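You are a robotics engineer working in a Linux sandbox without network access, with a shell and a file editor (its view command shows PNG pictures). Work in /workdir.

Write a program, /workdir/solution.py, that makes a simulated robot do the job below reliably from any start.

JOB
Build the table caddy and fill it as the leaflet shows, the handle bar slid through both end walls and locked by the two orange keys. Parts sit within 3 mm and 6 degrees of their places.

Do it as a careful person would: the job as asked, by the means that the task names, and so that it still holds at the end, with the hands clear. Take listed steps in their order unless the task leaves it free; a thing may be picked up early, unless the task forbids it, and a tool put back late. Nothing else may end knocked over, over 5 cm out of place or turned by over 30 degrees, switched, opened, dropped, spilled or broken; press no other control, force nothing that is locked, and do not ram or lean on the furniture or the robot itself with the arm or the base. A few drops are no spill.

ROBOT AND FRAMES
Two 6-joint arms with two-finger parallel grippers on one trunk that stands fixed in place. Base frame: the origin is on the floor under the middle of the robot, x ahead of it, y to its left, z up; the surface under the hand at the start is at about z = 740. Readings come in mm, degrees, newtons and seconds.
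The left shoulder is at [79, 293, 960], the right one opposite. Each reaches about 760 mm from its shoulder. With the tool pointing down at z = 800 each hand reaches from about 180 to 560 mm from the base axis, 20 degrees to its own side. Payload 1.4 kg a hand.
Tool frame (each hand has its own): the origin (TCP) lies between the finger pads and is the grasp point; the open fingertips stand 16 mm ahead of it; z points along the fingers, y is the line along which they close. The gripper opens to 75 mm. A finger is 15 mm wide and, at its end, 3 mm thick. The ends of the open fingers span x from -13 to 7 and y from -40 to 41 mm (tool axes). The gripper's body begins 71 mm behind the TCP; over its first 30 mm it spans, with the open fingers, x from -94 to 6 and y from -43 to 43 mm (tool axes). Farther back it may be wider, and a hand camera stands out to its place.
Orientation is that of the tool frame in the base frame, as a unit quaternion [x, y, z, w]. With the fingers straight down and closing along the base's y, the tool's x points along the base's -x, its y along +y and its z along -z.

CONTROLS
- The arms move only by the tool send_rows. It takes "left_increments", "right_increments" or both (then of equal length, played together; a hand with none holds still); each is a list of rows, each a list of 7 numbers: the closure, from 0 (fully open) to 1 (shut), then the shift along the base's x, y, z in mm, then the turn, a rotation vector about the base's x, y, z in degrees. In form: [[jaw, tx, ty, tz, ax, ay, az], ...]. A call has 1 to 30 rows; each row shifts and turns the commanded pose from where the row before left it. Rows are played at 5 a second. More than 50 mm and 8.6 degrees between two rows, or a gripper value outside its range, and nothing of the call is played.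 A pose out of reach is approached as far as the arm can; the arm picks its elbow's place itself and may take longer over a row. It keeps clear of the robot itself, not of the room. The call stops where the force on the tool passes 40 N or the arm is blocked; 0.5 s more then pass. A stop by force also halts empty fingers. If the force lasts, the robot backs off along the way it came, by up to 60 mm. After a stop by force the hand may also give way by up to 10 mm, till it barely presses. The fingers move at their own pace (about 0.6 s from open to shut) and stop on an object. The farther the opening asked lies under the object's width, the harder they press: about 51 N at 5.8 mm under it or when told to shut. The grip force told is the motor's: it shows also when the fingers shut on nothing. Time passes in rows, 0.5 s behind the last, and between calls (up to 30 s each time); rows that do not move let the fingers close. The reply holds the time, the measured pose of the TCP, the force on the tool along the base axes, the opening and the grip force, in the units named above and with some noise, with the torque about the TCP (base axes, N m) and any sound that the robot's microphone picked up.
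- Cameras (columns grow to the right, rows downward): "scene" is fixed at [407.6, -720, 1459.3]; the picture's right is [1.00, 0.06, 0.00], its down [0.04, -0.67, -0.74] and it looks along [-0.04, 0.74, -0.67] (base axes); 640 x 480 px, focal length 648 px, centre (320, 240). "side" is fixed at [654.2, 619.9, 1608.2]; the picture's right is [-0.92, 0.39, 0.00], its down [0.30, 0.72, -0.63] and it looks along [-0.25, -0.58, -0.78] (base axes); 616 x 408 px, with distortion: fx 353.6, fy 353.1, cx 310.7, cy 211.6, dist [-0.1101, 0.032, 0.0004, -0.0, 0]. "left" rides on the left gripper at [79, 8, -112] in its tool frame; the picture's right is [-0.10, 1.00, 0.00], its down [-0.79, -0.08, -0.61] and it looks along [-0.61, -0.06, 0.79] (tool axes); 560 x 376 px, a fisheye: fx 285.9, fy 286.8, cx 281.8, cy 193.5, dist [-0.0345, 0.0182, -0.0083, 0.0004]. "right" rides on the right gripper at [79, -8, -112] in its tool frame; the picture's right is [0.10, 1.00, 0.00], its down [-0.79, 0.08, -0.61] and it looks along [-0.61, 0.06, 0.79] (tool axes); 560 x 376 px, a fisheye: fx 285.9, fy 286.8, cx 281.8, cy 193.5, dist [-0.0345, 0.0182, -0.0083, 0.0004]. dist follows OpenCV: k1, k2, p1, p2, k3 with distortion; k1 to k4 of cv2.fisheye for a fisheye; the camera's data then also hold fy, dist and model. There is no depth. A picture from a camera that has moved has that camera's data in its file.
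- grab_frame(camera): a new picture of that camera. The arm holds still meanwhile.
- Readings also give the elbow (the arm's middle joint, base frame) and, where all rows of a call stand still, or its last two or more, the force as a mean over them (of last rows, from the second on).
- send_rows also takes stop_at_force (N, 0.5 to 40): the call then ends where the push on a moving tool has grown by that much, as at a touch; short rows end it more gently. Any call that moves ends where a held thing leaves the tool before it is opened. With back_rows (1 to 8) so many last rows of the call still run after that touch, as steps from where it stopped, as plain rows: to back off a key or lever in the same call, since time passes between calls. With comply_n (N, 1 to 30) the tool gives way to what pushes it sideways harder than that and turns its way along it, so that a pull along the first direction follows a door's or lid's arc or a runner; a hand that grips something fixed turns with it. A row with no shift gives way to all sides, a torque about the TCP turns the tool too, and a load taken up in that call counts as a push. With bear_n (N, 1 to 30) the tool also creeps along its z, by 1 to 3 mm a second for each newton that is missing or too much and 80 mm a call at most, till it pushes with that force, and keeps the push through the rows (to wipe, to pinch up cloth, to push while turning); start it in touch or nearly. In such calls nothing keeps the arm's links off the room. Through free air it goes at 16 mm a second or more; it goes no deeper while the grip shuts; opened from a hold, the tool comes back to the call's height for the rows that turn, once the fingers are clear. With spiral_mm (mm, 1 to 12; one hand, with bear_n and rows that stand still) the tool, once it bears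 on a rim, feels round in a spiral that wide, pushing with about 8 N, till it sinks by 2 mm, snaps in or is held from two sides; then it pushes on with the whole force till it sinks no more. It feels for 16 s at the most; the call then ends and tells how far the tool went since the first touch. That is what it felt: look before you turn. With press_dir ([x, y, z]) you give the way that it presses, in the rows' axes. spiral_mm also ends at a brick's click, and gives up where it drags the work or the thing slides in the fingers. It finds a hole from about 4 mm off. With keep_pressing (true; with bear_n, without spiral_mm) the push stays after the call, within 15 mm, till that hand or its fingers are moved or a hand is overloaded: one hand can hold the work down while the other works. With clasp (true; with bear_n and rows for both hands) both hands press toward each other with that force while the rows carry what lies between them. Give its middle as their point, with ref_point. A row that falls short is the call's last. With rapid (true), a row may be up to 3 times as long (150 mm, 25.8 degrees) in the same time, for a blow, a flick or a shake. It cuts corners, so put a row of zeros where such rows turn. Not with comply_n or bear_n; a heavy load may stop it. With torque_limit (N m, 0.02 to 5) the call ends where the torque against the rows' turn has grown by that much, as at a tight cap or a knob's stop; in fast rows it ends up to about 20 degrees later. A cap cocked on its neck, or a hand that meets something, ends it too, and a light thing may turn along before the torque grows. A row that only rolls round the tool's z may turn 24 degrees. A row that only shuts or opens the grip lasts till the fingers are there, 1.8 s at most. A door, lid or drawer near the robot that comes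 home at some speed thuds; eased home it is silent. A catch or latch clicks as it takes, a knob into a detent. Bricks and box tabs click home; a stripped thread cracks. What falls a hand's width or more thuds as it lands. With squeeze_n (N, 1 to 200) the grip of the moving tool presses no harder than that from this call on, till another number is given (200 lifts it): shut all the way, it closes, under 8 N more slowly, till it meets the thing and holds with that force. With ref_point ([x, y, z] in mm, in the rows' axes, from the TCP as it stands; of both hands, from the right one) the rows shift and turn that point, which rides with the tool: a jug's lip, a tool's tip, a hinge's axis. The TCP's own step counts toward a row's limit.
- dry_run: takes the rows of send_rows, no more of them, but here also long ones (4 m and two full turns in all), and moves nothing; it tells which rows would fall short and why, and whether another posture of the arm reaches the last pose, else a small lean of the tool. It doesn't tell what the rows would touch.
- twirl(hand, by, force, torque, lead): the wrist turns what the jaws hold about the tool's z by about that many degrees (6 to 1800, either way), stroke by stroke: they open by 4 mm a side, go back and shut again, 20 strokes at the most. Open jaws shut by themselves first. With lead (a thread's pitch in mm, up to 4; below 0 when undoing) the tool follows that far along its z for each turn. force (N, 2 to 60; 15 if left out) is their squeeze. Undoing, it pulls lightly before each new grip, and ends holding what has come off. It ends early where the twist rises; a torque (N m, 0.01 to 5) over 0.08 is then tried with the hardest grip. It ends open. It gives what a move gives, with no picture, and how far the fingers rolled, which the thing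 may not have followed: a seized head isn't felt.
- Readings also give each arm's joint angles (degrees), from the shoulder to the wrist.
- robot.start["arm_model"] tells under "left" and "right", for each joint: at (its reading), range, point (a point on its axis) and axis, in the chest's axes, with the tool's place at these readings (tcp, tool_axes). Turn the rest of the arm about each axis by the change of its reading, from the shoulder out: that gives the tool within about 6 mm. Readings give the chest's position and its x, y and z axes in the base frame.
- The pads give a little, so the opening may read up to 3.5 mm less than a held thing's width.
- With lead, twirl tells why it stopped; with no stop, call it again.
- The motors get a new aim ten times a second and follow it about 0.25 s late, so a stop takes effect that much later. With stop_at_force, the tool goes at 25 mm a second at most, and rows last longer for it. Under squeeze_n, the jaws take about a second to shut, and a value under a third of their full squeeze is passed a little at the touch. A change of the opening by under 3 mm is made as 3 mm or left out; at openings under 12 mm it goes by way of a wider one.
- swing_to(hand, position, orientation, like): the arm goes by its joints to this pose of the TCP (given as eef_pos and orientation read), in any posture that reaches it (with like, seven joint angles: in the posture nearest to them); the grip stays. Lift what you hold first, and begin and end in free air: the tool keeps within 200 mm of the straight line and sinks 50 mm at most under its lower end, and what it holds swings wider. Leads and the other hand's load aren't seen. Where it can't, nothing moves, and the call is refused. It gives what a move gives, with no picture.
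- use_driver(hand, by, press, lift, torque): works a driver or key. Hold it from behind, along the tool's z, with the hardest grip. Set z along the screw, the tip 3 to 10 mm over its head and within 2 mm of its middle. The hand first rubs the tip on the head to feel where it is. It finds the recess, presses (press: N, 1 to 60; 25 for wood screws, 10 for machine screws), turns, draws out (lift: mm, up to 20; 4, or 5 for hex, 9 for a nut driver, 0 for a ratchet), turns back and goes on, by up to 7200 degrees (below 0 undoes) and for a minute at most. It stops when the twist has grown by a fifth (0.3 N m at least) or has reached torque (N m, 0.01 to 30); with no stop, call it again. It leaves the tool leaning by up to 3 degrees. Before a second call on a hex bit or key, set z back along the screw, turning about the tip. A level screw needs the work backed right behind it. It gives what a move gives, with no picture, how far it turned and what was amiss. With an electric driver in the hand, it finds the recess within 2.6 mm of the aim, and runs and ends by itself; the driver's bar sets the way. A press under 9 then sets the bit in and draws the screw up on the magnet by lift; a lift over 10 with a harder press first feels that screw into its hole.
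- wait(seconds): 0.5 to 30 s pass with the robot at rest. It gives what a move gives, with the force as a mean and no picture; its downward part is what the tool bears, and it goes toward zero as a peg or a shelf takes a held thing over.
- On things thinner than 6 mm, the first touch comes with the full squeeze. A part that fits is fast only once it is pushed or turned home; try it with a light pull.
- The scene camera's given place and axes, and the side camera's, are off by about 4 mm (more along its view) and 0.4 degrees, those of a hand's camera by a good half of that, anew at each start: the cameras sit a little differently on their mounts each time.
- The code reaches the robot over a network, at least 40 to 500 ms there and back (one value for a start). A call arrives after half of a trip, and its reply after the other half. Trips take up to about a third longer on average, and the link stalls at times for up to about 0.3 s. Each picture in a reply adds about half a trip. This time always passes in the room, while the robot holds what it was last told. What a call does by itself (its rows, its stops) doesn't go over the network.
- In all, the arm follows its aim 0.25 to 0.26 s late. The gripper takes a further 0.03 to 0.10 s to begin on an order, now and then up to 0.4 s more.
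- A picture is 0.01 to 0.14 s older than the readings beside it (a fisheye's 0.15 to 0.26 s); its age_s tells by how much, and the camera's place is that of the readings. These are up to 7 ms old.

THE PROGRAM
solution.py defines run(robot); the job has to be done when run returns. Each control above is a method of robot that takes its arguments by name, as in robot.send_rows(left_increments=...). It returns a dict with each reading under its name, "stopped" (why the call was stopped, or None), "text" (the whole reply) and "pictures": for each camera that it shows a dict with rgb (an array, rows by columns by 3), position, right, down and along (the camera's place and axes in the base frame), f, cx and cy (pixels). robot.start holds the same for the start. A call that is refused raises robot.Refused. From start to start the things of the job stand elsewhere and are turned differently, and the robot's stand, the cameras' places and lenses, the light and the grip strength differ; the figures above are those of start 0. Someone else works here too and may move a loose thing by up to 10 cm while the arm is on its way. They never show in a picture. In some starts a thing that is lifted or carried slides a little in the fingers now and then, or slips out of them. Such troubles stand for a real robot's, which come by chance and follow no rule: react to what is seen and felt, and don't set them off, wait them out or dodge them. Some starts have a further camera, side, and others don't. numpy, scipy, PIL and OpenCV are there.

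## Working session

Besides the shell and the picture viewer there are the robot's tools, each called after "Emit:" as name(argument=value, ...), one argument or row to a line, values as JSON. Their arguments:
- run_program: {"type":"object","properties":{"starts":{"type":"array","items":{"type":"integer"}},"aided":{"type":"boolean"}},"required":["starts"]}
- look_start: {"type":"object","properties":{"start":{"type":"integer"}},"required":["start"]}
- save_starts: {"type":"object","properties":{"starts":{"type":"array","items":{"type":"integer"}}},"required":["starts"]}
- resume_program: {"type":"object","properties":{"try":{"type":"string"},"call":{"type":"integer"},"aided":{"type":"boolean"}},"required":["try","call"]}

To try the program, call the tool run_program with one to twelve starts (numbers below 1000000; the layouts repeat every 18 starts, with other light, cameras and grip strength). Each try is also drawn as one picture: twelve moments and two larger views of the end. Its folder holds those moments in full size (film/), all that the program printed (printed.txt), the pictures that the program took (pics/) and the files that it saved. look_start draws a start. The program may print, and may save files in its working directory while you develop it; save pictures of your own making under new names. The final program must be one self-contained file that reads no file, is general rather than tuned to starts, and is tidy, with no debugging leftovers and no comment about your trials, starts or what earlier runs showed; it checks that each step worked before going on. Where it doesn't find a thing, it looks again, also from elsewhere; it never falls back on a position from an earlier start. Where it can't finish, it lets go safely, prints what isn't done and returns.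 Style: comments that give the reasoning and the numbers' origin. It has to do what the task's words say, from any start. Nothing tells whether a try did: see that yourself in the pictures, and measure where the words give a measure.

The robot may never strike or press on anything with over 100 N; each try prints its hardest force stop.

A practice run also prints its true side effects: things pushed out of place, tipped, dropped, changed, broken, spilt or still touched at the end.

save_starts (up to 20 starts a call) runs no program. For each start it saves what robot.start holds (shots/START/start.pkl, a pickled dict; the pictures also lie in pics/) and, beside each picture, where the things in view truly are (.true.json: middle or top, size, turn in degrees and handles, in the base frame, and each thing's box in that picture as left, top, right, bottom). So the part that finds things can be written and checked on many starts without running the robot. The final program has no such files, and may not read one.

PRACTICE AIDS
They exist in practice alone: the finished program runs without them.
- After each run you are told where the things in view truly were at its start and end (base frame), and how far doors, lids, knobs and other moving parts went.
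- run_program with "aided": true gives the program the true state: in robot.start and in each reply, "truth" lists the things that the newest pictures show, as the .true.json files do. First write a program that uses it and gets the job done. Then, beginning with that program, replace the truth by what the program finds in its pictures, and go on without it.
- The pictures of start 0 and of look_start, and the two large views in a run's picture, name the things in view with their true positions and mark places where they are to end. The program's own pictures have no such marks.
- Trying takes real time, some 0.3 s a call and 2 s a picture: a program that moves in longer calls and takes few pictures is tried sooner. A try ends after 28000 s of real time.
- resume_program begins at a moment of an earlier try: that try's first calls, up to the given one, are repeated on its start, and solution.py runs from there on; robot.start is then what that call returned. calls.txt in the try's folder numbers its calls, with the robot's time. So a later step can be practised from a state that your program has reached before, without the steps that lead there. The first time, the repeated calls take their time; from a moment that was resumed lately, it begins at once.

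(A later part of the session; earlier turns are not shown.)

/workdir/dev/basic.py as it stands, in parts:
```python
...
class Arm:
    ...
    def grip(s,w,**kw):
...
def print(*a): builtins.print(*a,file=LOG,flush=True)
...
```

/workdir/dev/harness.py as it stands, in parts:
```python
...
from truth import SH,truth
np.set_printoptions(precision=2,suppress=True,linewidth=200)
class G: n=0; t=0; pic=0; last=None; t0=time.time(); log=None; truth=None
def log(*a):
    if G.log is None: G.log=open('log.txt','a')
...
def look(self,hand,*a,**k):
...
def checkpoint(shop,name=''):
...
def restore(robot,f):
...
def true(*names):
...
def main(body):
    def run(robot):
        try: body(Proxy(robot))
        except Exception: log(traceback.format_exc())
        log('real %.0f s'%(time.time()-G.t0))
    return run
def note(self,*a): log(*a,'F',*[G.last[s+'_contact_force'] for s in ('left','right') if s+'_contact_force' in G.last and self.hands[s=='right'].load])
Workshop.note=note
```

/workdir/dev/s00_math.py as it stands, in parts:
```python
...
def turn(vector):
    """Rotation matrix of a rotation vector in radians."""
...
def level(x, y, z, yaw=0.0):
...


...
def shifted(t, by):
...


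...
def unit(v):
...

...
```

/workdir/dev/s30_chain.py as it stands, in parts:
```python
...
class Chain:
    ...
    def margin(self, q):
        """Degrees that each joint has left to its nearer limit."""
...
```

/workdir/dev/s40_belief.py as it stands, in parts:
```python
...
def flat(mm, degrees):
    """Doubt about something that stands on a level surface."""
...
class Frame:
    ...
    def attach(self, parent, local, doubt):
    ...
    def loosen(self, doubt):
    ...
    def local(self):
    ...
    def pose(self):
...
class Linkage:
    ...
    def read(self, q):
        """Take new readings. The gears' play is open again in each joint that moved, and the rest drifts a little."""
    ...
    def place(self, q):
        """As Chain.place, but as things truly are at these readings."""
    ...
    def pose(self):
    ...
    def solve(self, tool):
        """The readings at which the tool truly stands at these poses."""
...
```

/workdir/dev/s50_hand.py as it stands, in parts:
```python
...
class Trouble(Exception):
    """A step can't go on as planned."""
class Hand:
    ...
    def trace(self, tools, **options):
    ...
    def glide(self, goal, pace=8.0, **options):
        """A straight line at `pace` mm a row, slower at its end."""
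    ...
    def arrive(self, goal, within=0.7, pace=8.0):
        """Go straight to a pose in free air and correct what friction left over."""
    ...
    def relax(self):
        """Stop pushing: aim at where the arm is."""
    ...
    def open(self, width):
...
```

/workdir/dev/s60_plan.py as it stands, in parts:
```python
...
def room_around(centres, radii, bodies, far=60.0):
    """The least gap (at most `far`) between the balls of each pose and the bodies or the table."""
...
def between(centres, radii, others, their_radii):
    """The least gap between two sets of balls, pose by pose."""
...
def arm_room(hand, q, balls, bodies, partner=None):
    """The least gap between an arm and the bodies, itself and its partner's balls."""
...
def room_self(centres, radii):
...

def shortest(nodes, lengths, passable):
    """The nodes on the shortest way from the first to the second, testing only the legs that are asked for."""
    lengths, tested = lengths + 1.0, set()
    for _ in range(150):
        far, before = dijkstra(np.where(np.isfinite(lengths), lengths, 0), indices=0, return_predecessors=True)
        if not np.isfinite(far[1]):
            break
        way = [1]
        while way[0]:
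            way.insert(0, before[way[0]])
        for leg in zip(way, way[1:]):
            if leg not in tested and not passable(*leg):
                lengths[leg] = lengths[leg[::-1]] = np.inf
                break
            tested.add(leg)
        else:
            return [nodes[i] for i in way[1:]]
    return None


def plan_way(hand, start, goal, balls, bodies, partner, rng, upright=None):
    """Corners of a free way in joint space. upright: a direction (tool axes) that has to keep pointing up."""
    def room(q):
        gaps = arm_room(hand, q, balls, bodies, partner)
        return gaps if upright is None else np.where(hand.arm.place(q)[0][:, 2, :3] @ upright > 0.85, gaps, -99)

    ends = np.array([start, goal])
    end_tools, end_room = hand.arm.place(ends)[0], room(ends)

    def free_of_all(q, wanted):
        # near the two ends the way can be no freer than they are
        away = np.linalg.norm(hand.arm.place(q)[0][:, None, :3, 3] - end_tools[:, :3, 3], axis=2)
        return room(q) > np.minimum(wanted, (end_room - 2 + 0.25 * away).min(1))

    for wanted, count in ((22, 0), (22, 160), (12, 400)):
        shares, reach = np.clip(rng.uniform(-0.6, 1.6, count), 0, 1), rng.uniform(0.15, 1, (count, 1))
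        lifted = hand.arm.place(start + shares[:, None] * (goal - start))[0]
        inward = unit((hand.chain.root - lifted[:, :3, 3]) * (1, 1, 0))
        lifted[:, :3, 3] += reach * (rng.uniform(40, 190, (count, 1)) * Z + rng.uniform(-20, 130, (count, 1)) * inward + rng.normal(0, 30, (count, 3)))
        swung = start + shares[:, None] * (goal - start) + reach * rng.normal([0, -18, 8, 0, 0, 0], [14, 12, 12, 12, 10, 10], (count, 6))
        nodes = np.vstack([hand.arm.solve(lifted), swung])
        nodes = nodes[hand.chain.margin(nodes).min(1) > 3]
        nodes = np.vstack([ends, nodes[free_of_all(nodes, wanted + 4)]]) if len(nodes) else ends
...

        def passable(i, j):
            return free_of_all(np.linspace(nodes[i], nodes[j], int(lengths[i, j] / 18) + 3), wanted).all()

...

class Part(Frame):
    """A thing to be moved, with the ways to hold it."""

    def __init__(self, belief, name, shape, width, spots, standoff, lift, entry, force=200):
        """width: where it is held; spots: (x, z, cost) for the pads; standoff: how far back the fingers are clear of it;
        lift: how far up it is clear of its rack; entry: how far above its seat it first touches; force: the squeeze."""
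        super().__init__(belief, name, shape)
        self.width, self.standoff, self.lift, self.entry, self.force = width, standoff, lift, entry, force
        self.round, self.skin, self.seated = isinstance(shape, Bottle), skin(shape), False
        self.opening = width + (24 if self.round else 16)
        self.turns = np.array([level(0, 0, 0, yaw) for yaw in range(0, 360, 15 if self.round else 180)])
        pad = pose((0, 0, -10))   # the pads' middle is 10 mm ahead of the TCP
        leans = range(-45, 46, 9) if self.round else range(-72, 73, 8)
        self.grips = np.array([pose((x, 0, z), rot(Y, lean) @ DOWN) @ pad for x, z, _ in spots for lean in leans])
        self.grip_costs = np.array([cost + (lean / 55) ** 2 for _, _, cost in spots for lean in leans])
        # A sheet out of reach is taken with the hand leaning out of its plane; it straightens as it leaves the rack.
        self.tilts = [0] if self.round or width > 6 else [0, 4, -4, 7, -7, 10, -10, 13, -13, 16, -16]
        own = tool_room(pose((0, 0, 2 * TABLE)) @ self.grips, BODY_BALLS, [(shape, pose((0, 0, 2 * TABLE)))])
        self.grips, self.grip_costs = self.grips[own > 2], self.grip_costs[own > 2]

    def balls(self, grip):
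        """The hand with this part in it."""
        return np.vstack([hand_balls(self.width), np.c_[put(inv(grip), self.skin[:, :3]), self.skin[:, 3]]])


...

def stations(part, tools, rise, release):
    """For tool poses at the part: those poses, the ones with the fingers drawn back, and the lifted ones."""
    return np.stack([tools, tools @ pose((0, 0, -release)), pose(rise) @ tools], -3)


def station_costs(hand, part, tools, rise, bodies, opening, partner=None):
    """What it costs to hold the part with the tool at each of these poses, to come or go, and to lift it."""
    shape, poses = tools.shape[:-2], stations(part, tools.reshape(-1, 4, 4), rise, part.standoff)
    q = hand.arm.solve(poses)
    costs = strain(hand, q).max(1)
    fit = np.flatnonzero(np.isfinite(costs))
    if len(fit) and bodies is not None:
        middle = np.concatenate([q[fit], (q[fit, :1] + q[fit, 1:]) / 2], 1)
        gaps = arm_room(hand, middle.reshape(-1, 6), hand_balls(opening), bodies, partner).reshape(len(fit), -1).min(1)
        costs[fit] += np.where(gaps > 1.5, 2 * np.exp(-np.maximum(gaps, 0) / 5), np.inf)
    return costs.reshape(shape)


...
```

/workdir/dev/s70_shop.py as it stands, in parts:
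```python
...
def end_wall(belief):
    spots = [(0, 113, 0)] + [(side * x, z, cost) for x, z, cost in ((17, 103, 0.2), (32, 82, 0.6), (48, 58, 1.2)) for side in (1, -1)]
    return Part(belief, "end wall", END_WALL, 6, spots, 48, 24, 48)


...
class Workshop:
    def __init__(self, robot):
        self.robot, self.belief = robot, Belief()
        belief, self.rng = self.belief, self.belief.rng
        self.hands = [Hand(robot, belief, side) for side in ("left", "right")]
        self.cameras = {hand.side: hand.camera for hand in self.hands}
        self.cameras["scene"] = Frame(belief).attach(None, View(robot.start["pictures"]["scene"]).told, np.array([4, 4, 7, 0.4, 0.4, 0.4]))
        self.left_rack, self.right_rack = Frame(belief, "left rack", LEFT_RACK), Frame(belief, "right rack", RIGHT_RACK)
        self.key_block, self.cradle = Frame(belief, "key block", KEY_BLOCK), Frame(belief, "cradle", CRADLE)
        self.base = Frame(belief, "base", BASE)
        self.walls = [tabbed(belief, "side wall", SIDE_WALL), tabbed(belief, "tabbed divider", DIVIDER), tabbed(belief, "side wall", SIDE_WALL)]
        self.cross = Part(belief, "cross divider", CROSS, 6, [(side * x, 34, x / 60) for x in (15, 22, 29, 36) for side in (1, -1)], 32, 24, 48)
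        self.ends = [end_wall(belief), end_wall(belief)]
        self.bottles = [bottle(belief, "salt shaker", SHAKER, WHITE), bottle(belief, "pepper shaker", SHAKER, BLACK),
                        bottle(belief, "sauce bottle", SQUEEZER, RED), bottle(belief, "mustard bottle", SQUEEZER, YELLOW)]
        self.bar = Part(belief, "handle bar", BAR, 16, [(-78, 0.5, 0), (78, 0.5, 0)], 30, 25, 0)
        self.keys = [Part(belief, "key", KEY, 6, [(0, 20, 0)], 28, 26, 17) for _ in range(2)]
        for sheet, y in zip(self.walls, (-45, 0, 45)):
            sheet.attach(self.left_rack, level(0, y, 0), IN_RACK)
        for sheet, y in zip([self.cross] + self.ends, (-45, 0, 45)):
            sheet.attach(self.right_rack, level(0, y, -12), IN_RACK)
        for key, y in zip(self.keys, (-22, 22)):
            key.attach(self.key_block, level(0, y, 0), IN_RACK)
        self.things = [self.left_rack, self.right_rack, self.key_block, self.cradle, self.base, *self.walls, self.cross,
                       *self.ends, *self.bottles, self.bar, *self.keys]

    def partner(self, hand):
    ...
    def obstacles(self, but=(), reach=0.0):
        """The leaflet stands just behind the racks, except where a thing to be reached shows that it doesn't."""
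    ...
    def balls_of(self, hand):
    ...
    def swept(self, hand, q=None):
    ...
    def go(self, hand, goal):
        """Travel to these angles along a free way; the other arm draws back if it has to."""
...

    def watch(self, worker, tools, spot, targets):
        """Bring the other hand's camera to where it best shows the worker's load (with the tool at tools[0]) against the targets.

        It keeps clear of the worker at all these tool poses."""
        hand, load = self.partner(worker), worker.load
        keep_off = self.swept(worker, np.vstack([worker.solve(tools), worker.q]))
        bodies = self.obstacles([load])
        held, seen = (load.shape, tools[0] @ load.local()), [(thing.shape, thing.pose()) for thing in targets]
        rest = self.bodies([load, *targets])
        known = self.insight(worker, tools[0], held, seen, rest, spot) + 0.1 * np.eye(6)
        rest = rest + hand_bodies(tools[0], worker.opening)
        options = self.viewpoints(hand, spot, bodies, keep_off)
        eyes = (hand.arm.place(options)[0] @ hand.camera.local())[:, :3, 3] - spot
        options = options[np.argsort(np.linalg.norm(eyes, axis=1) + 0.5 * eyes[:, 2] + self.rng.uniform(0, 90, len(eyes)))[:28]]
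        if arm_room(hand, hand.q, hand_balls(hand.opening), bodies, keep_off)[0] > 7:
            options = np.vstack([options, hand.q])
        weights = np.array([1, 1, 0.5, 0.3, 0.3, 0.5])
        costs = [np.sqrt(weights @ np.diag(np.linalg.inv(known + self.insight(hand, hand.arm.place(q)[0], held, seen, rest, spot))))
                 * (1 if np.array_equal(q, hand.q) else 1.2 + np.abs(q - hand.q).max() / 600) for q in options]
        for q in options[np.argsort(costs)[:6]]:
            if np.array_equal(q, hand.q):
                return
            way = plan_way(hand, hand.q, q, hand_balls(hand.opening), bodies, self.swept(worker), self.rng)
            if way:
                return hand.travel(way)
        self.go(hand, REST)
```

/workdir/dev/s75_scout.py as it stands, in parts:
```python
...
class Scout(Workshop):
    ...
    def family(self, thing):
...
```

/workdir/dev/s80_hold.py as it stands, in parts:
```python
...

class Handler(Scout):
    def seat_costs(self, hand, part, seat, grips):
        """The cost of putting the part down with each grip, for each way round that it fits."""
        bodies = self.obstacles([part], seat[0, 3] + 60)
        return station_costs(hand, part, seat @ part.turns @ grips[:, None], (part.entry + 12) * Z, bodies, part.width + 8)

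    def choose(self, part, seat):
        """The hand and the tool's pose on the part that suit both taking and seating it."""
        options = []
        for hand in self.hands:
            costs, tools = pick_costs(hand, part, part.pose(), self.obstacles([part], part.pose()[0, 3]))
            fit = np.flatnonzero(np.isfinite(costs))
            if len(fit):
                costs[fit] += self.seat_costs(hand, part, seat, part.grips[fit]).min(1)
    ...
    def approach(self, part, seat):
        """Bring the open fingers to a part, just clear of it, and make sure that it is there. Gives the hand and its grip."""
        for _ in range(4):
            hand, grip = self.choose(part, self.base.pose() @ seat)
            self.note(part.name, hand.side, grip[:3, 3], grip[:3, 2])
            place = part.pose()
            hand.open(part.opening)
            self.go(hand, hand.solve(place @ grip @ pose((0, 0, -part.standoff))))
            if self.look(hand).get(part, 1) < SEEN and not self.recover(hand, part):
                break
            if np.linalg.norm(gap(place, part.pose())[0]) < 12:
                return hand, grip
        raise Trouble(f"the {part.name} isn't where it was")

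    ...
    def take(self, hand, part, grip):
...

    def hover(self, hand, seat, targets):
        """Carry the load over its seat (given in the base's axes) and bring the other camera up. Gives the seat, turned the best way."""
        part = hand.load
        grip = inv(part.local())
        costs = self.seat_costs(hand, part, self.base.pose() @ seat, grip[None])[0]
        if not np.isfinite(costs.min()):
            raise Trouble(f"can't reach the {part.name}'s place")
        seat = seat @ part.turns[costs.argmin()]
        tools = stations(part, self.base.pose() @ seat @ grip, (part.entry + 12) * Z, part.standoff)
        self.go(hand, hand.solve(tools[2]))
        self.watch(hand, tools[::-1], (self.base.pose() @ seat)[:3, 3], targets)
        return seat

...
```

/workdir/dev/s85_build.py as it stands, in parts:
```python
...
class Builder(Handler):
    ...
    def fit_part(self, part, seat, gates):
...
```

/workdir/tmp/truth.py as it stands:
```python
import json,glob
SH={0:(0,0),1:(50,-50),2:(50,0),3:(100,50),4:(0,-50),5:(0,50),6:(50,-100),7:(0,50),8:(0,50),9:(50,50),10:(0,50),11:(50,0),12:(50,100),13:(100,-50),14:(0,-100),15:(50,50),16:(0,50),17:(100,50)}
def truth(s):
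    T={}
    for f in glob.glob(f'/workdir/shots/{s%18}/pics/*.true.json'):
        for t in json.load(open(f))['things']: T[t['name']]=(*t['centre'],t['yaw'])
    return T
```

View /workdir/tmp/a.png

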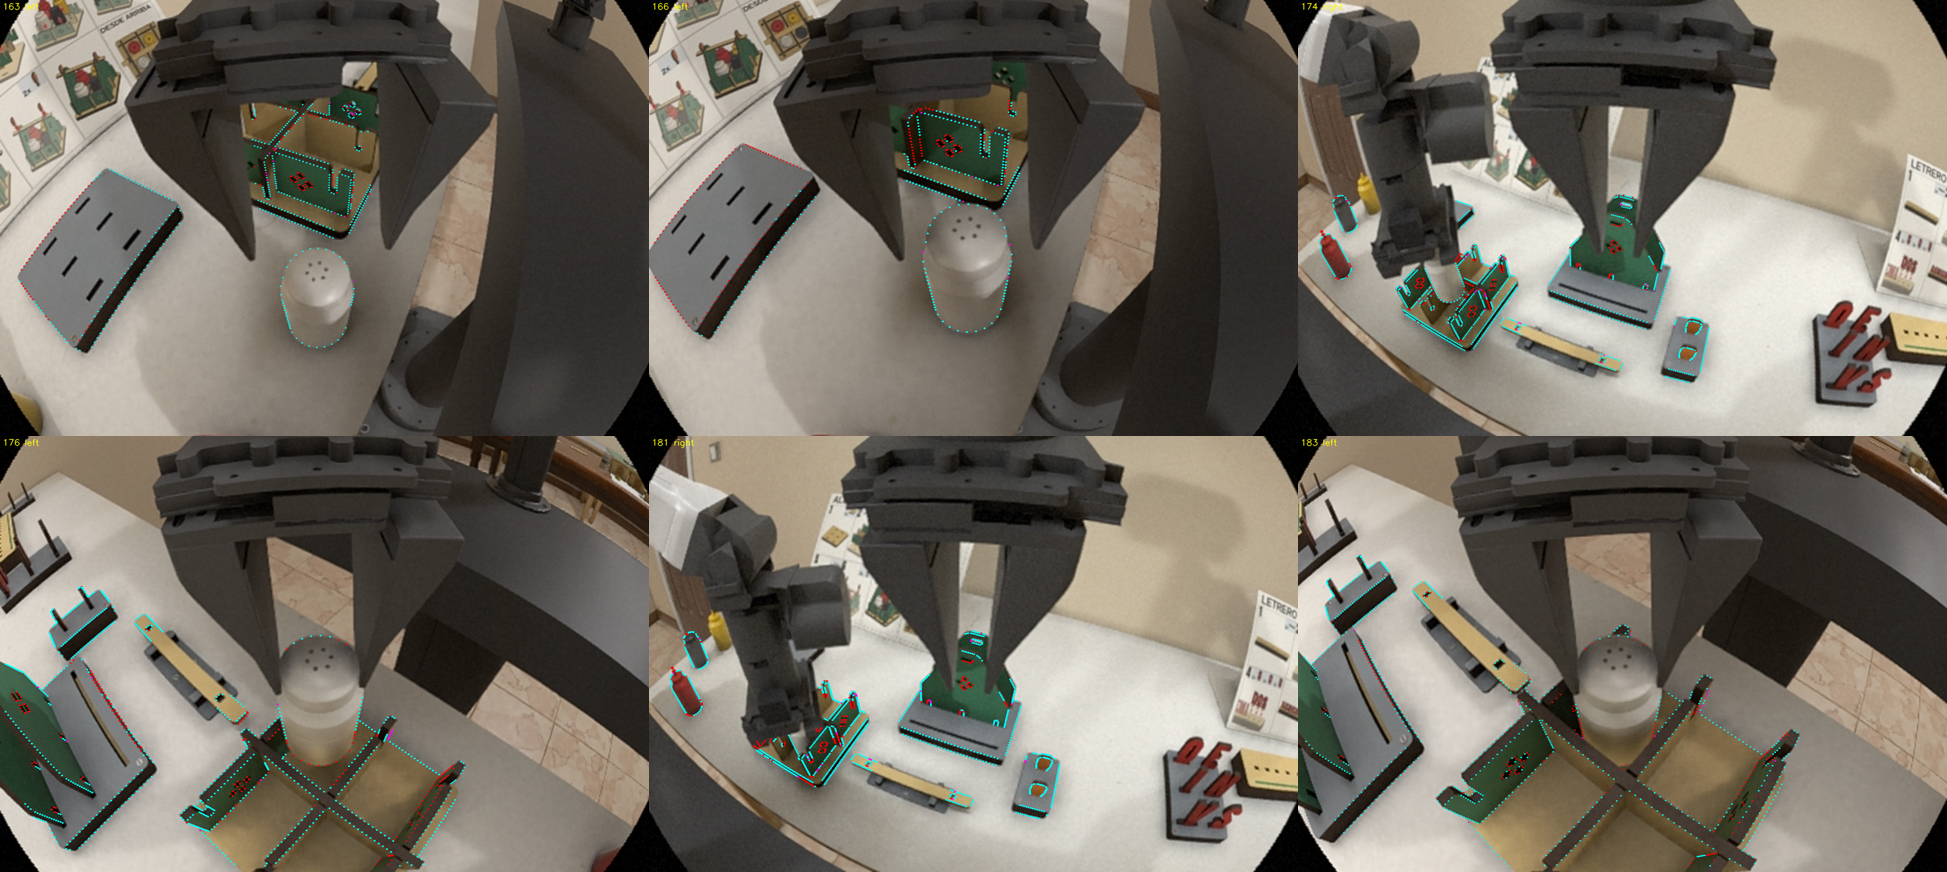

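```bash
cd /workdir; export OMP_NUM_THREADS=1; python - <<'E'
s=open('dev/harness.py').read()
s=s.replace("        except Exception: log(traceback.format_exc())","        except Exception:\n            log(traceback.format_exc())\n            if G.shop: checkpoint(G.shop,'failure')")
s=s.replace("log=None; truth=None","log=None; truth=None; shop=None")
s=s.replace("def note(self,*a): log(","def note(self,*a): G.shop=self; log(")
s=s.replace("def note(self,*a): G.shop=self; log(*a,'F',*[G.last[s+'_contact_force'] for s in ('left','right') if s+'_contact_force' in G.last and self.hands[s=='right'].load])",
"def note(self,*a): G.shop=self; log(*a,*['F %s'%G.last[s+'_contact_force'] for s in ('left','right') if G.last and s+'_contact_force' in G.last and self.hands[s=='right'].load])")
s=s.replace("np.set_printoptions(precision=2,suppress=True,linewidth=200)","np.set_printoptions(precision=2,suppress=True,linewidth=200,legacy='1.25')")
open('dev/harness.py','w').write(s)
E
cat > solution.py <<'E'
import sys; sys.path.insert(0,'/workdir/dev')
from harness import *
@main
def run(robot):
    w=restore(robot,'/workdir/runs/020_start4/ck/311.pk')
    w.fit_part(w.ends[1],level(-56,0,0,90),[48,26]); checkpoint(w,'end')
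E
```

```text
(no output)
```

Emit:
resume_program(
  try="runs/020_start4",
  call=311,
  aided=true,
)

```text
start 4: the program ran to its end; ended at 601 s after 13 calls; force stops 0; side effects: cd end1 is still touched; picture: runs/021_start4/film.png
truly, at the start (base frame, mm): caddy base middle [339.0, 6.0, 746.0], turned 180.0 degrees; side wall middle [425.0, 200.0, 778.0], turned -90.0 degrees; side wall middle [515.0, 200.0, 778.0], turned -90.0 degrees; tabbed divider middle [470.0, 200.0, 778.0], turned -90.0 degrees; cross divider middle [425.0, -205.0, 770.0], turned -90.0 degrees; end wall middle [470.0, -205.0, 815.0], turned -90.0 degrees; end wall middle [515.0, -205.0, 815.0], turned -90.0 degrees; handle bar middle [325.0, -180.0, 758.0], turned -90.0 degrees; orange key middle [363.0, -345.0, 770.0], turned -90.0 degrees; orange key middle [407.0, -345.0, 770.0], turned -90.0 degrees; salt shaker middle [255.0, 154.0, 780.0], turned 157.0 degrees; pepper shaker middle [354.0, 388.0, 780.0], turned 112.0 degrees; sauce bottle middle [256.0, 274.0, 791.0], turned 112.0 degrees; mustard bottle middle [429.0, 376.0, 791.0], turned -60.0 degrees; leaflet middle [723.0, 84.0, 873.0], turned -96.0 degrees
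truly, at the end (base frame, mm): caddy base middle [339.0, 8.0, 746.0], turned 180.0 degrees; side wall middle [338.0, -48.0, 772.0], turned -1.0 degrees; side wall middle [339.0, 64.0, 772.0], turned -1.0 degrees; tabbed divider middle [339.0, 8.0, 772.0], turned -1.0 degrees; cross divider middle [339.0, 8.0, 776.0], turned -90.0 degrees; end wall middle [395.0, 7.0, 821.0], turned -90.0 degrees; end wall middle [512.0, -205.0, 838.0], turned -90.0 degrees; handle bar middle [325.0, -180.0, 758.0], turned -90.0 degrees; orange key middle [363.0, -345.0, 770.0], turned -90.0 degrees; orange key middle [407.0, -345.0, 770.0], turned -90.0 degrees; salt shaker middle [309.0, -22.0, 792.0], turned 81.0 degrees; pepper shaker middle [367.0, -22.0, 792.0], turned 82.0 degrees; sauce bottle middle [312.0, 35.0, 803.0], turned 51.0 degrees; mustard bottle middle [367.0, 36.0, 803.0], turned -106.0 degrees; leaflet middle [723.0, 84.0, 873.0], turned -96.0 degrees; red letter o middle [485.0, -590.0, 783.0], turned -90.0 degrees
```

```bash
cd /workdir; export OMP_NUM_THREADS=1; tail -8 runs/021_start4/log.txt | cut -c1-200; cat > tmp/dbg.py <<'E'
import sys; sys.path.insert(0,'dev')
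from harness import *
import glob
f=sorted(glob.glob('runs/021_start4/ck/*.pk'))[-1]; w=restore(None,f); h=w.hands[1]; p=h.load
seat=level(-56,0,0,90); grip=inv(p.local())
print(h.chain.limits.T)
c=w.seat_costs(h,p,w.base.pose()@seat,grip[None])[0]; print(c)
seat=seat@p.turns[c.argmin()]; T=stations(p,w.base.pose()@seat@grip,60*Z,p.standoff); goal=h.solve(T[2]); print(h.q,goal,h.chain.margin(h.q),h.chain.margin(goal))
B=w.obstacles([p],514); balls=w.balls_of(h); O=w.swept(w.hands[0])
print(arm_room(h,np.array([h.q,goal]),balls,B,O))
for q in np.linspace(h.q,goal,11):
    c_,r=h.balls(q,balls); print(h.arm.place(q)[0][:3,3],[ '%d'%room_around(c_[:,:-1],r[:-1],[b])[0] for b in B+STAND],room_self(c_,r),between(c_,r,*O))
for i in range(5):
    t0=time.time(); print(plan_way(h,h.q,goal,balls,B,O,np.random.default_rng(i)),time.time()-t0)
E
python tmp/dbg.py
```

```text
    self.go(hand, hand.solve(tools[2]))
    ~~~~~~~^^^^^^^^^^^^^^^^^^^^^^^^^^^^
  File "/workdir/dev/s70_shop.py", line 118, in go
    raise Trouble(f"no free way for the {hand.side} hand")
s50_hand.Trouble: no free way for the right hand

[324 601s] CHECKPOINT 324 failure
[324 601s] real 558 s
[[-148.    -88.      6.    -74.24  -88.   -118.01]
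 [ 173.    118.    161.23  101.76   88.    117.99]]
[ inf 0.02]
[ 10.26  43.    50.22  82.43 -18.11 -75.7 ] [ 53.46  17.64  78.84  68.17 -12.28 -31.24] [158.26  75.    44.22  19.33  69.89  42.31] [119.54 100.37  72.84  33.59  75.72  86.76]
[9.74 3.34]
[ 505.33 -207.59  892.32] ['27', '9', '27', '27', '27', '27', '27', '27', '27', '27', '27', '27', '27', '27', '27', '27', '27', '27', '27', '27'] [410.44] [469.95]
[ 490.62 -177.24  898.52] ['33', '15', '33', '33', '33', '33', '33', '33', '33', '33', '33', '33', '33', '33', '33', '33', '33', '33', '33', '33'] [416.71] [452.07]
[ 473.57 -148.44  904.33] ['38', '22', '38', '38', '38', '38', '38', '38', '38', '38', '38', '38', '38', '38', '38', '38', '38', '38', '38', '38'] [422.87] [418.61]
[ 454.33 -121.39  909.72] ['43', '28', '43', '43', '43', '43', '43', '43', '43', '43', '43', '43', '43', '43', '43', '43', '43', '43', '43', '43'] [428.93] [386.42]
[433.12 -96.28 914.7 ] ['48', '33', '48', '48', '44', '27', '42', '48', '48', '39', '48', '48', '48', '48', '48', '48', '48', '48', '48', '48'] [434.89] [355.93]
[410.13 -73.25 919.25] ['53', '38', '53', '53', '41', '5', '10', '53', '53', '16', '53', '26', '53', '41', '53', '53', '53', '53', '53', '53'] [440.74] [327.67]
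[385.59 -52.44 923.35] ['57', '45', '57', '57', '45', '0', '0', '43', '47', '-3', '57', '2', '57', '8', '57', '57', '57', '57', '57', '57'] [446.48] [299.67]
[359.74 -33.94 927.01] ['60', '60', '60', '59', '49', '4', '2', '24', '21', '21', '33', '-14', '30', '-21', '53', '60', '60', '60', '60', '60'] [452.11] [269.57]
[332.8  -17.85 930.21] ['60', '60', '60', '60', '52', '7', '6', '10', '4', '49', '6', '3', '3', '3', '46', '60', '60', '60', '60', '60'] [457.63] [243.23]
[305.01  -4.2  932.97] ['60', '60', '60', '60', '56', '10', '9', '8', '23', '60', '-8', '31', '-19', '31', '51', '60', '60', '60', '60', '60'] [463.04] [221.61]
[276.63   6.97 935.27] ['60', '60', '60', '60', '58', '11', '12', '11', '51', '60', '3', '59', '5', '60', '60', '60', '60', '60', '60', '60'] [468.33] [203.62]
None 3.461550235748291
None 3.5271592140197754
None 3.5589487552642822
None 3.452775478363037
None 3.3876187801361084
```

```bash
cd /workdir; export OMP_NUM_THREADS=1; python - <<'E'
s=open('dev/s60_plan.py').read()
s=s.replace('''    return np.stack([tools, tools @ pose((0, 0, -release)), pose(rise) @ tools], -3)
''','''    lifted = tools.copy()
    lifted[..., :3, 3] += rise
    return np.stack([tools, tools @ pose((0, 0, -release)), lifted], -3)
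''')
s=s.replace("def stations(part, tools, rise, release):","def stations(tools, rise, release):")
s=s.replace('''    shape, poses = tools.shape[:-2], stations(part, tools.reshape(-1, 4, 4), rise, part.standoff)
    q = hand.arm.solve(poses)
''','''    shape, q = tools.shape[:-2], hand.arm.solve(stations(tools, rise, part.standoff).reshape(-1, 3, 4, 4))
''')
s=s.replace('''    def balls(self, grip):
        """The hand with''','''    def way_out(self, grips):
        """The direction in which the part leaves its seat, in its own axes: the bar toward the end that is held, all else upward."""
        return np.sign(grips[..., :1, 3]) * X if self.shape is BAR else np.zeros(grips.shape[:-2] + (3,)) + Z

    def balls(self, grip):
        """The hand with''')
open('dev/s60_plan.py','w').write(s)

s=open('dev/s70_shop.py').read()
s=s.replace("spots, 48, 24, 48)","spots, 48, 24, 80)").replace("[(-78, 0.5, 0), (78, 0.5, 0)], 30, 25, 0)","[(-78, 0.5, 0), (78, 0.5, 0)], 30, 25, 148)").replace("[(0, 20, 0)], 28, 26, 17)","[(0, 20, 0)], 28, 26, 27)")
s=s.replace('''    def watch(self, worker, tools, spot, targets):
        """Bring the other hand's camera to where it best shows the worker's load (with the tool at tools[0]) against the targets.

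        It keeps clear of the worker at all these tool poses."""
''','''    def watch(self, worker, tools, spot, out, targets):
        """Bring the other hand's camera to where it best shows the worker's load (with the tool at tools[0]) against the targets.

        It keeps clear of the worker at all these tool poses. What counts is the fit at `spot`, across the direction `out`."""
''')
s=s.replace("weights = np.array([1, 1, 0.5, 0.3, 0.3, 0.5])","weights = np.r_[1 - 0.6 * out ** 2, 0.3 + 0.2 * out ** 2]")
open('dev/s70_shop.py','w').write(s)

s=open('dev/s80_hold.py').read()
s=s.replace('''class Handler(Scout):
    def seat_costs(self, hand, part, seat, grips):
        """The cost of putting the part down with each grip, for each way round that it fits."""
        bodies = self.obstacles([part], seat[0, 3] + 60)
        return station_costs(hand, part, seat @ part.turns @ grips[:, None], (part.entry + 12) * Z, bodies, part.width + 8)
''','''class Seat:
    """Where a part belongs: a pose in the axes of its host."""

    def __init__(self, host, local):
        self.host, self.local = host, local

    def pose(self):
        return self.host.pose() @ self.local

    def offset(self, part):
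        """How far a part is from the seat, along and about the seat's axes."""
        return np.concatenate(gap(np.eye(4), inv(self.pose()) @ part.pose()))

    def tool(self, part, shift):
        """The tool's pose that holds the part this far from the seat."""
        return self.pose() @ pose(shift) @ inv(part.local())


def seat_costs(hand, part, seat, grips, bodies):
    """The cost of putting the part in with each grip, for each way round that it fits."""
    seats = seat @ part.turns
    rise = (part.entry + 12) * np.einsum("tij,gj->gti", seats[:, :3, :3], part.way_out(grips))
    return station_costs(hand, part, seats @ grips[:, None], rise, bodies, part.width + 8)


class Handler(Scout):
    def seat_costs(self, hand, part, seat, grips):
        return seat_costs(hand, part, seat, grips, self.obstacles([part], seat[0, 3] + 60))
''')
s=s.replace("self.choose(part, self.base.pose() @ seat)","self.choose(part, seat.pose())")
s=s[:s.index('    def hover(')]+'''    def hover(self, hand, seat):
        """Carry the load to just before its seat. Gives the seat, turned the best way, and the way out of it."""
        part = hand.load
        grip = inv(part.local())
        costs = self.seat_costs(hand, part, seat.pose(), grip[None])[0]
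        if not np.isfinite(costs.min()):
            raise Trouble(f"can't reach the {part.name}'s place")
        seat, out = Seat(seat.host, seat.local @ part.turns[costs.argmin()]), part.way_out(grip)
        self.go(hand, hand.solve(seat.tool(part, (part.entry + 12) * out)))
        return seat, out

    def observe(self, hand, seat, out, far, spot):
        """Bring the other camera up to watch the load go in from this far; spot: where it has to fit, in the seat's axes."""
        part, place = hand.load, seat.pose()
        tools = [seat.tool(part, share * far * out) for share in (1, 0.5, 0)]
        tools = np.array(tools + [tools[-1] @ pose((0, 0, -part.standoff))])
        self.watch(hand, tools, put(place, spot), place[:3, :3] @ out, self.family(self.base))

    def inspect(self, hand):
        """Look at the load from both hands."""
        return [self.look(one) for one in (self.partner(hand), hand)]
'''
open('dev/s80_hold.py','w').write(s)
E
cat > dev/s85_build.py <<'E'
from s80_hold import *

# ---------------------------------------------------------------- the job's steps

SEATED = np.array([0.3, 0.3, 0.5, 0.7, 0.2, 0.2])
NUDGED = flat(0.5, 0.3)   # how far a touch may shift the caddy


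class Slots:
    """The line through the slots of the two end walls, as a host for the bar."""

    def __init__(self, base, ends):
        self.base, self.ends = base, ends

    def pose(self):
        base = self.base.pose()
        slots = sorted((put(inv(base) @ end.pose(), (0, 0, BAR_Z)) for end in self.ends), key=lambda slot: slot[0])
        return base @ pose(np.mean(slots, 0) * (0, 1, 1), turn(np.cross(X, unit(slots[1] - slots[0]))))


class Builder(Handler):
    def pass_gate(self, hand, seat, out, gate, depth=5):
        """Move the load toward its seat past the distance `gate`, at which it may catch on a rim. out: the way back."""
        part = hand.load
        for attempt in range(12):
            hand.arrive(seat.tool(part, (gate + 4) * out), 1.0)
            self.inspect(hand)
            hand.arrive(seat.tool(part, (gate + 4) * out), 1.0)
            before = seat.offset(part)
            hand.trace([seat.tool(part, far * out) for far in np.linspace(gate + 2, gate - depth, 5)], pressed=True)
            self.base.loosen(NUDGED)
            self.note("gate", gate, before, seat.offset(part))
            if out[2] > 0 and seat.offset(part)[:3] @ out < gate - 2.5:   # the table backs the caddy, so the readings tell
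                return
            self.base.loosen(flat(2 * abs(out[0]), 0))
            self.inspect(hand)
            self.note("   seen", seat.offset(part))
            if seat.offset(part)[:3] @ out < gate - 2.5:
                return
        raise Trouble(f"the {part.name} doesn't go in")

    def push_home(self, hand, seat, push=4):
        part = hand.load
        for _ in range(3):
            hand.glide(seat.tool(part, -push * Z), 4, pressed=True)
            self.base.loosen(NUDGED)
            self.inspect(hand)
            self.note("home", seat.offset(part))
            if seat.offset(part)[2] < 0.8:
                return
            push += 3
        raise Trouble(f"the {part.name} doesn't go home")

    def release(self, hand, host, local, doubt):
        part = hand.load
        hand.relax()
        hand.open(part.width + 8)
        hand.load = None
        part.attach(host, local, doubt)
        hand.glide(hand.pose() @ pose((0, 0, -part.standoff)), 6)
        self.base.loosen(NUDGED)

    def bring(self, part, seat, gate, spot=(0, 0, 0)):
        """Fetch a part and hold it before its seat, in sight of the other hand."""
        hand, grip = self.approach(part, seat)
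        self.take(hand, part, grip)
        seat, out = self.hover(hand, seat)
        self.observe(hand, seat, out, gate + 4, spot)
        if part.entry > gate + 5:
            self.inspect(hand)
        return hand, seat, out

    def fit_sheet(self, part, seat, gates):
        hand, seat, out = self.bring(part, seat, gates[0])
        for gate in gates:
            self.pass_gate(hand, seat, out, gate)
        self.push_home(hand, seat)
        self.release(hand, seat.host, seat.local, SEATED)

    def fit_bottle(self, part, seat):
        hand, seat, out = self.bring(part, seat, 48)
        self.pass_gate(hand, seat, out, 48)
        for _ in range(4):
            hand.arrive(seat.tool(part, 3 * Z), 1.0)
            self.inspect(hand)
            hand.arrive(seat.tool(part, 3 * Z), 0.8)
            hand.glide(seat.tool(part, -1.5 * Z), 2, pressed=True)
            self.note("down", seat.offset(part))
            if np.linalg.norm(seat.offset(part)[:2]) < 1.2:
                break
        self.release(hand, seat.host, seat.local @ pose(seat.offset(part)[:3] * (1, 1, 0)), flat(0.8, 0))

    def fit_bar(self):
        part = self.bar
        hand, grip = self.approach(part, Seat(Slots(self.base, self.ends), np.eye(4)))
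        self.take(hand, part, grip)
        seat, out = self.hover(hand, Seat(Slots(self.base, self.ends), np.eye(4)))
        for gate, stops in ((148, (135, 105, 75, 48)), (36, (22, 4))):
            self.observe(hand, seat, out, gate + 4, (gate - 89) * out)
            self.inspect(hand)
            self.pass_gate(hand, seat, out, gate, 4)
            for far in stops:
                hand.glide(seat.tool(part, far * out), 4, pressed=True)
                self.base.loosen(flat(2, 1))
                self.inspect(hand)
                self.note("slid", far, seat.offset(part), self.base.pose()[:2, 3])
                if seat.offset(part)[:3] @ out > far + 4:
                    raise Trouble("the handle bar sticks")
        local = inv(self.base.pose()) @ seat.pose() @ pose(seat.offset(part)[:3] * (1, 0, 0))
        self.release(hand, self.base, local, np.array([1.5, 0.3, 0.3, 0.5, 0.1, 0.1]))

    def fit_key(self, part, side):
        """side: which way from the bar's middle, along the base's x."""
        along = side * np.sign(self.bar.local()[0, 0])
        hand, seat, out = self.bring(part, Seat(self.bar, level(along * KEY_X, 0, 3, 90)), 17)
        self.pass_gate(hand, seat, out, 17)
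        self.push_home(hand, seat, 2)
        spare = side * self.bar.local()[0, 3] + KEY_X - PITCH - 6   # between the key and the wall
        self.note("spare", spare)
        if spare > 2.5:
            way = -side * self.base.pose()[:3, 0]
            hand.glide(shifted(seat.tool(part, 1.0 * Z), (spare + 0.5) * way), 2, pressed=True)
            self.bar.attach(self.base, shifted(self.bar.local(), -side * spare * X), np.array([1.5, 0.3, 0.3, 0.5, 0.1, 0.1]))
            self.base.loosen(flat(1, 0.5))
            self.inspect(hand)
            self.note("pushed", seat.offset(part), self.bar.local()[:3, 3])
        self.release(hand, seat.host, seat.local, np.array([0.3, 0.3, 0.5, 2, 2, 2]))
E
cat > solution.py <<'E'
import sys; sys.path.insert(0,'/workdir/dev')
from harness import *
@main
def run(robot):
    w=restore(robot,'/workdir/runs/020_start4/ck/311.pk'); 
    for p in w.ends: p.entry=80
    for p in w.keys: p.entry=27
    w.bar.entry=148; w.bar.shape=BAR
    w.fit_sheet(w.ends[1],Seat(w.base,level(-56,0,0,90)),[48,26]); checkpoint(w,'end')
    w.fit_bar(); checkpoint(w,'bar'); log(true('bar','base'))
    side=np.sign(w.bar.local()[0,3])
    w.fit_key(w.keys[0],side); checkpoint(w,'key'); log(true('bar','key'))
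    w.fit_key(w.keys[1],-side); checkpoint(w,'key'); log(true('bar','key'))
E
python - <<'E'
s=open('/workdir/dev/s60_plan.py').read()
s=s.replace("if self.shape is BAR else","if self.name == \"handle bar\" else")
open('/workdir/dev/s60_plan.py','w').write(s)
E
cd dev; python -c "import harness"; cd ..
```

```text
(no output)
```

Emit:
resume_program(
  try="runs/020_start4",
  call=311,
  aided=true,
)

```text
start 4: the program ran to its end; ended at 598 s after 12 calls; force stops 0; side effects: cd end1 is still touched; picture: runs/022_start4/film.png
truly, at the start (base frame, mm): caddy base middle [339.0, 6.0, 746.0], turned 180.0 degrees; side wall middle [425.0, 200.0, 778.0], turned -90.0 degrees; side wall middle [515.0, 200.0, 778.0], turned -90.0 degrees; tabbed divider middle [470.0, 200.0, 778.0], turned -90.0 degrees; cross divider middle [425.0, -205.0, 770.0], turned -90.0 degrees; end wall middle [470.0, -205.0, 815.0], turned -90.0 degrees; end wall middle [515.0, -205.0, 815.0], turned -90.0 degrees; handle bar middle [325.0, -180.0, 758.0], turned -90.0 degrees; orange key middle [363.0, -345.0, 770.0], turned -90.0 degrees; orange key middle [407.0, -345.0, 770.0], turned -90.0 degrees; salt shaker middle [255.0, 154.0, 780.0], turned 157.0 degrees; pepper shaker middle [354.0, 388.0, 780.0], turned 112.0 degrees; sauce bottle middle [256.0, 274.0, 791.0], turned 112.0 degrees; mustard bottle middle [429.0, 376.0, 791.0], turned -60.0 degrees; leaflet middle [723.0, 84.0, 873.0], turned -96.0 degrees
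truly, at the end (base frame, mm): caddy base middle [339.0, 8.0, 746.0], turned 180.0 degrees; side wall middle [338.0, -48.0, 772.0], turned -1.0 degrees; side wall middle [339.0, 64.0, 772.0], turned -1.0 degrees; tabbed divider middle [339.0, 8.0, 772.0], turned -1.0 degrees; cross divider middle [339.0, 8.0, 776.0], turned -90.0 degrees; end wall middle [395.0, 7.0, 821.0], turned -90.0 degrees; end wall middle [514.0, -205.0, 838.0], turned -90.0 degrees; handle bar middle [325.0, -180.0, 758.0], turned -90.0 degrees; orange key middle [363.0, -345.0, 770.0], turned -90.0 degrees; orange key middle [407.0, -345.0, 770.0], turned -90.0 degrees; salt shaker middle [309.0, -22.0, 792.0], turned 81.0 degrees; pepper shaker middle [367.0, -22.0, 792.0], turned 82.0 degrees; sauce bottle middle [312.0, 35.0, 803.0], turned 51.0 degrees; mustard bottle middle [367.0, 36.0, 803.0], turned -106.0 degrees; leaflet middle [723.0, 84.0, 873.0], turned -96.0 degrees; red letter o middle [485.0, -590.0, 783.0], turned -90.0 degrees
```

```bash
cd /workdir; export OMP_NUM_THREADS=1; tail -22 runs/022_start4/log.txt | cut -c1-200; ls runs/022_start4/ck
```

```text
[323 598s] Traceback (most recent call last):
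  File "/workdir/dev/harness.py", line 54, in run
    try: body(Proxy(robot))
         ~~~~^^^^^^^^^^^^^^
  File "solution.py", line 9, in run
    w.fit_sheet(w.ends[1],Seat(w.base,level(-56,0,0,90)),[48,26]); checkpoint(w,'end')
    ~~~~~~~~~~~^^^^^^^^^^^^^^^^^^^^^^^^^^^^^^^^^^^^^^^^^^^^^^^^^^
  File "/workdir/dev/s85_build.py", line 74, in fit_sheet
    hand, seat, out = self.bring(part, seat, gates[0])
                      ~~~~~~~~~~^^^^^^^^^^^^^^^^^^^^^^
  File "/workdir/dev/s85_build.py", line 67, in bring
    seat, out = self.hover(hand, seat)
                ~~~~~~~~~~^^^^^^^^^^^^
  File "/workdir/dev/s80_hold.py", line 104, in hover
    self.go(hand, hand.solve(seat.tool(part, (part.entry + 12) * out)))
    ~~~~~~~^^^^^^^^^^^^^^^^^^^^^^^^^^^^^^^^^^^^^^^^^^^^^^^^^^^^^^^^^^^^
  File "/workdir/dev/s70_shop.py", line 118, in go
    raise Trouble(f"no free way for the {hand.side} hand")
s50_hand.Trouble: no free way for the right hand

[323 598s] CHECKPOINT 323 failure
[323 598s] real 32 s
323.pk
```

```bash
cd /workdir; export OMP_NUM_THREADS=1; cat > tmp/dbg.py <<'E'
import sys; sys.path.insert(0,'dev')
from harness import *
import glob
f=sorted(glob.glob('runs/022_start4/ck/*.pk'))[-1]; w=restore(None,f); h=w.hands[1]; p=h.load
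seat=Seat(w.base,level(-56,0,0,90)); grip=inv(p.local())
c=w.seat_costs(h,p,seat.pose(),grip[None])[0]; print(c)
seat=Seat(w.base,seat.local@p.turns[c.argmin()])
B=w.obstacles([p],514); balls=w.balls_of(h); O=w.swept(w.hands[0])
for up in range(80,220,15):
    q=h.solve(seat.tool(p,up*Z)); print(up,q,h.chain.margin(q).min(),arm_room(h,q,balls,B,O))
for up in range(0,160,15):
    q=h.solve(shifted(h.pose(),up*Z)); print(up,q,h.chain.margin(q).min(),arm_room(h,q,balls,B,O))
E
python tmp/dbg.py
```

```text
[ inf 0.03]
80 [ 53.4   17.19  74.98  72.39 -12.35 -31.35] 29.367224745832573 [7.49]
95 [ 53.36  17.14  71.64  75.79 -12.36 -31.39] 25.96850017294004 [15.5]
110 [ 53.33  17.29  68.03  79.26 -12.36 -31.42] 22.504375365299055 [24.47]
125 [ 53.29  17.66  64.11  82.81 -12.37 -31.46] 18.95542847635494 [33.1]
140 [ 53.25  18.27  59.85  86.47 -12.38 -31.5 ] 15.294974797759963 [44.98]
155 [ 53.22  19.16  55.17  90.28 -12.39 -31.53] 11.485209449059667 [58.25]
170 [ 53.18  20.36  49.96  94.29 -12.4  -31.57] 7.469887229441866 [60.]
185 [ 53.14  21.96  44.06  98.6  -12.41 -31.61] 3.158888790141006 [60.]
200 [ 53.11  24.12  37.15 103.37 -12.41 -31.64] -1.6099026482124401 [60.]
215 [ 53.07  27.16  28.54 108.95 -12.42 -31.68] -7.193320293017834 [60.]
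0 [ 10.23  43.62  49.34  82.69 -18.1  -75.58] 19.07046432171451 [9.27]
15 [ 10.22  43.52  46.11  86.03 -18.1  -75.59] 15.734346434193881 [24.27]
30 [ 10.21  43.68  42.42  89.56 -18.1  -75.6 ] 12.204742444517876 [39.28]
45 [ 10.19  44.17  38.15  93.34 -18.1  -75.61] 8.422329541685627 [54.28]
60 [ 10.18  45.09  33.1   97.48 -18.1  -75.63] 4.283566695452691 [59.93]
75 [ 10.17  46.63  26.85 102.18 -18.1  -75.64] -0.4207054743292389 [58.66]
90 [ 10.16  49.36  18.3  108.02 -18.1  -75.65] -6.2627261313670175 [56.35]
105 [ 10.15  57.21  -1.12 119.15 -18.1  -75.66] -17.384962631627346 [49.14]
120 [ 10.14  55.87  -4.88 120.45 -18.1  -75.67] -18.69080372058673 [50.45]
135 [ 10.13  54.56  -8.83 121.71 -18.1  -75.68] -19.950331696115157 [51.69]
150 [ 10.12  53.31 -12.97 122.93 -18.1  -75.69] -21.164692776075228 [52.87]
```

```bash
cd /workdir; export OMP_NUM_THREADS=1; python - <<'E'
s=open('dev/s60_plan.py').read()
a=s.index('def shortest('); b=s.index('def plan_way')
s=s[:a]+'''def shortest(lengths, passable):
    """The nodes after node 0 on the shortest way to node 1. Legs are tested in batches, the most promising first."""
    lengths, tested = lengths.copy(), np.eye(len(lengths), dtype=bool)
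    for turn_count in range(40):
        far, before = dijkstra(np.where(np.isfinite(lengths), lengths, 0), indices=[0, 1], return_predecessors=True)
        if not np.isfinite(far[0, 1]):
            break
        way = [1]
        while way[0]:
            way.insert(0, before[0, way[0]])
        if tested[way[:-1], way[1:]].all():
            return way[1:]
        through = np.where(tested, np.inf, far[0][:, None] + lengths + far[1])
        legs = np.argsort(through, None)[:min(1 + 10 * turn_count, 40)]
        i, j = np.unravel_index(legs[np.isfinite(through.flat[legs])], through.shape)
        tested[i, j] = tested[j, i] = True
        lengths[i, j] = lengths[j, i] = np.where(passable(i, j), lengths[i, j], np.inf)
    return None


'''+s[b:]
a=s.index('        def passable(i, j):'); b=s.index('class Part(Frame)')
s=s[:a]+'''        def passable(first, second):
            legs = [np.linspace(nodes[i], nodes[j], int(lengths[i, j] / 22) + 3) for i, j in zip(first, second)]
            return np.logical_and.reduceat(free_of_all(np.vstack(legs), wanted), np.cumsum([0] + [len(leg) for leg in legs[:-1]]))

        way = shortest(lengths + 40 + crowded + crowded[:, None], passable)
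        if way:
            return list(nodes[way])
    return None


'''+s[b:]
s=s.replace("((22, 0), (22, 160), (12, 400))","((22, 0), (22, 120), (12, 250), (8, 400))")
open('dev/s60_plan.py','w').write(s)
E
cat >> tmp/dbg.py <<'E'
goal=h.solve(seat.tool(p,92*Z))
for i in range(6):
    t0=time.time(); way=plan_way(h,h.q,goal,balls,B,O,np.random.default_rng(i)); print(time.time()-t0,way and [h.arm.place(q)[0][:3,3] for q in way])
E
python tmp/dbg.py | tail -6
```

```text
0.8008239269256592 [array([ 346.31, -147.2 ,  993.34]), array([ 277.44,  -69.17, 1025.38]), array([276.65,   6.95, 966.79])]
1.1658577919006348 [array([ 401.34, -155.11,  996.77]), array([ 268.3 ,  -65.27, 1001.27]), array([276.65,   6.95, 966.79])]
1.092827558517456 [array([ 326.82, -121.7 , 1027.29]), array([ 269.79,  -60.7 , 1030.52]), array([276.65,   6.95, 966.79])]
0.8868362903594971 [array([ 469.08, -200.11,  943.43]), array([ 284.74,  -80.07, 1041.59]), array([276.65,   6.95, 966.79])]
1.2448999881744385 [array([ 436.05, -177.45,  959.53]), array([ 299.2 ,  -67.46, 1062.65]), array([276.65,   6.95, 966.79])]
2.312293291091919 [array([ 296.02,   -0.56, 1074.27]), array([276.65,   6.95, 966.79])]
```

Emit:
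resume_program(
  try="runs/020_start4",
  call=311,
  aided=true,
)

```text
start 4: the program ran to its end; ended at 948 s after 235 calls; force stops 2, the hardest at 44 N; side effects: cd key1 is still touched; picture: runs/023_start4/film.png
truly, at the start (base frame, mm): caddy base middle [339.0, 6.0, 746.0], turned 180.0 degrees; side wall middle [425.0, 200.0, 778.0], turned -90.0 degrees; side wall middle [515.0, 200.0, 778.0], turned -90.0 degrees; tabbed divider middle [470.0, 200.0, 778.0], turned -90.0 degrees; cross divider middle [425.0, -205.0, 770.0], turned -90.0 degrees; end wall middle [470.0, -205.0, 815.0], turned -90.0 degrees; end wall middle [515.0, -205.0, 815.0], turned -90.0 degrees; handle bar middle [325.0, -180.0, 758.0], turned -90.0 degrees; orange key middle [363.0, -345.0, 770.0], turned -90.0 degrees; orange key middle [407.0, -345.0, 770.0], turned -90.0 degrees; salt shaker middle [255.0, 154.0, 780.0], turned 157.0 degrees; pepper shaker middle [354.0, 388.0, 780.0], turned 112.0 degrees; sauce bottle middle [256.0, 274.0, 791.0], turned 112.0 degrees; mustard bottle middle [429.0, 376.0, 791.0], turned -60.0 degrees; leaflet middle [723.0, 84.0, 873.0], turned -96.0 degrees
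truly, at the end (base frame, mm): caddy base middle [340.0, 9.0, 746.0], turned 179.0 degrees; side wall middle [339.0, -47.0, 772.0], turned -1.0 degrees; side wall middle [341.0, 65.0, 772.0], turned -1.0 degrees; tabbed divider middle [340.0, 9.0, 772.0], turned -1.0 degrees; cross divider middle [340.0, 9.0, 776.0], turned -91.0 degrees; end wall middle [396.0, 8.0, 821.0], turned -91.0 degrees; end wall middle [284.0, 10.0, 821.0], turned -91.0 degrees; handle bar middle [343.0, 9.0, 877.0], turned 179.0 degrees; orange key middle [405.0, 7.0, 886.0], turned 89.0 degrees; orange key middle [280.0, 10.0, 913.0], turned 89.0 degrees; salt shaker middle [310.0, -21.0, 792.0], turned 80.0 degrees; pepper shaker middle [367.0, -22.0, 792.0], turned 82.0 degrees; sauce bottle middle [313.0, 36.0, 803.0], turned 51.0 degrees; mustard bottle middle [368.0, 36.0, 803.0], turned -107.0 degrees; leaflet middle [723.0, 84.0, 873.0], turned -96.0 degrees
```

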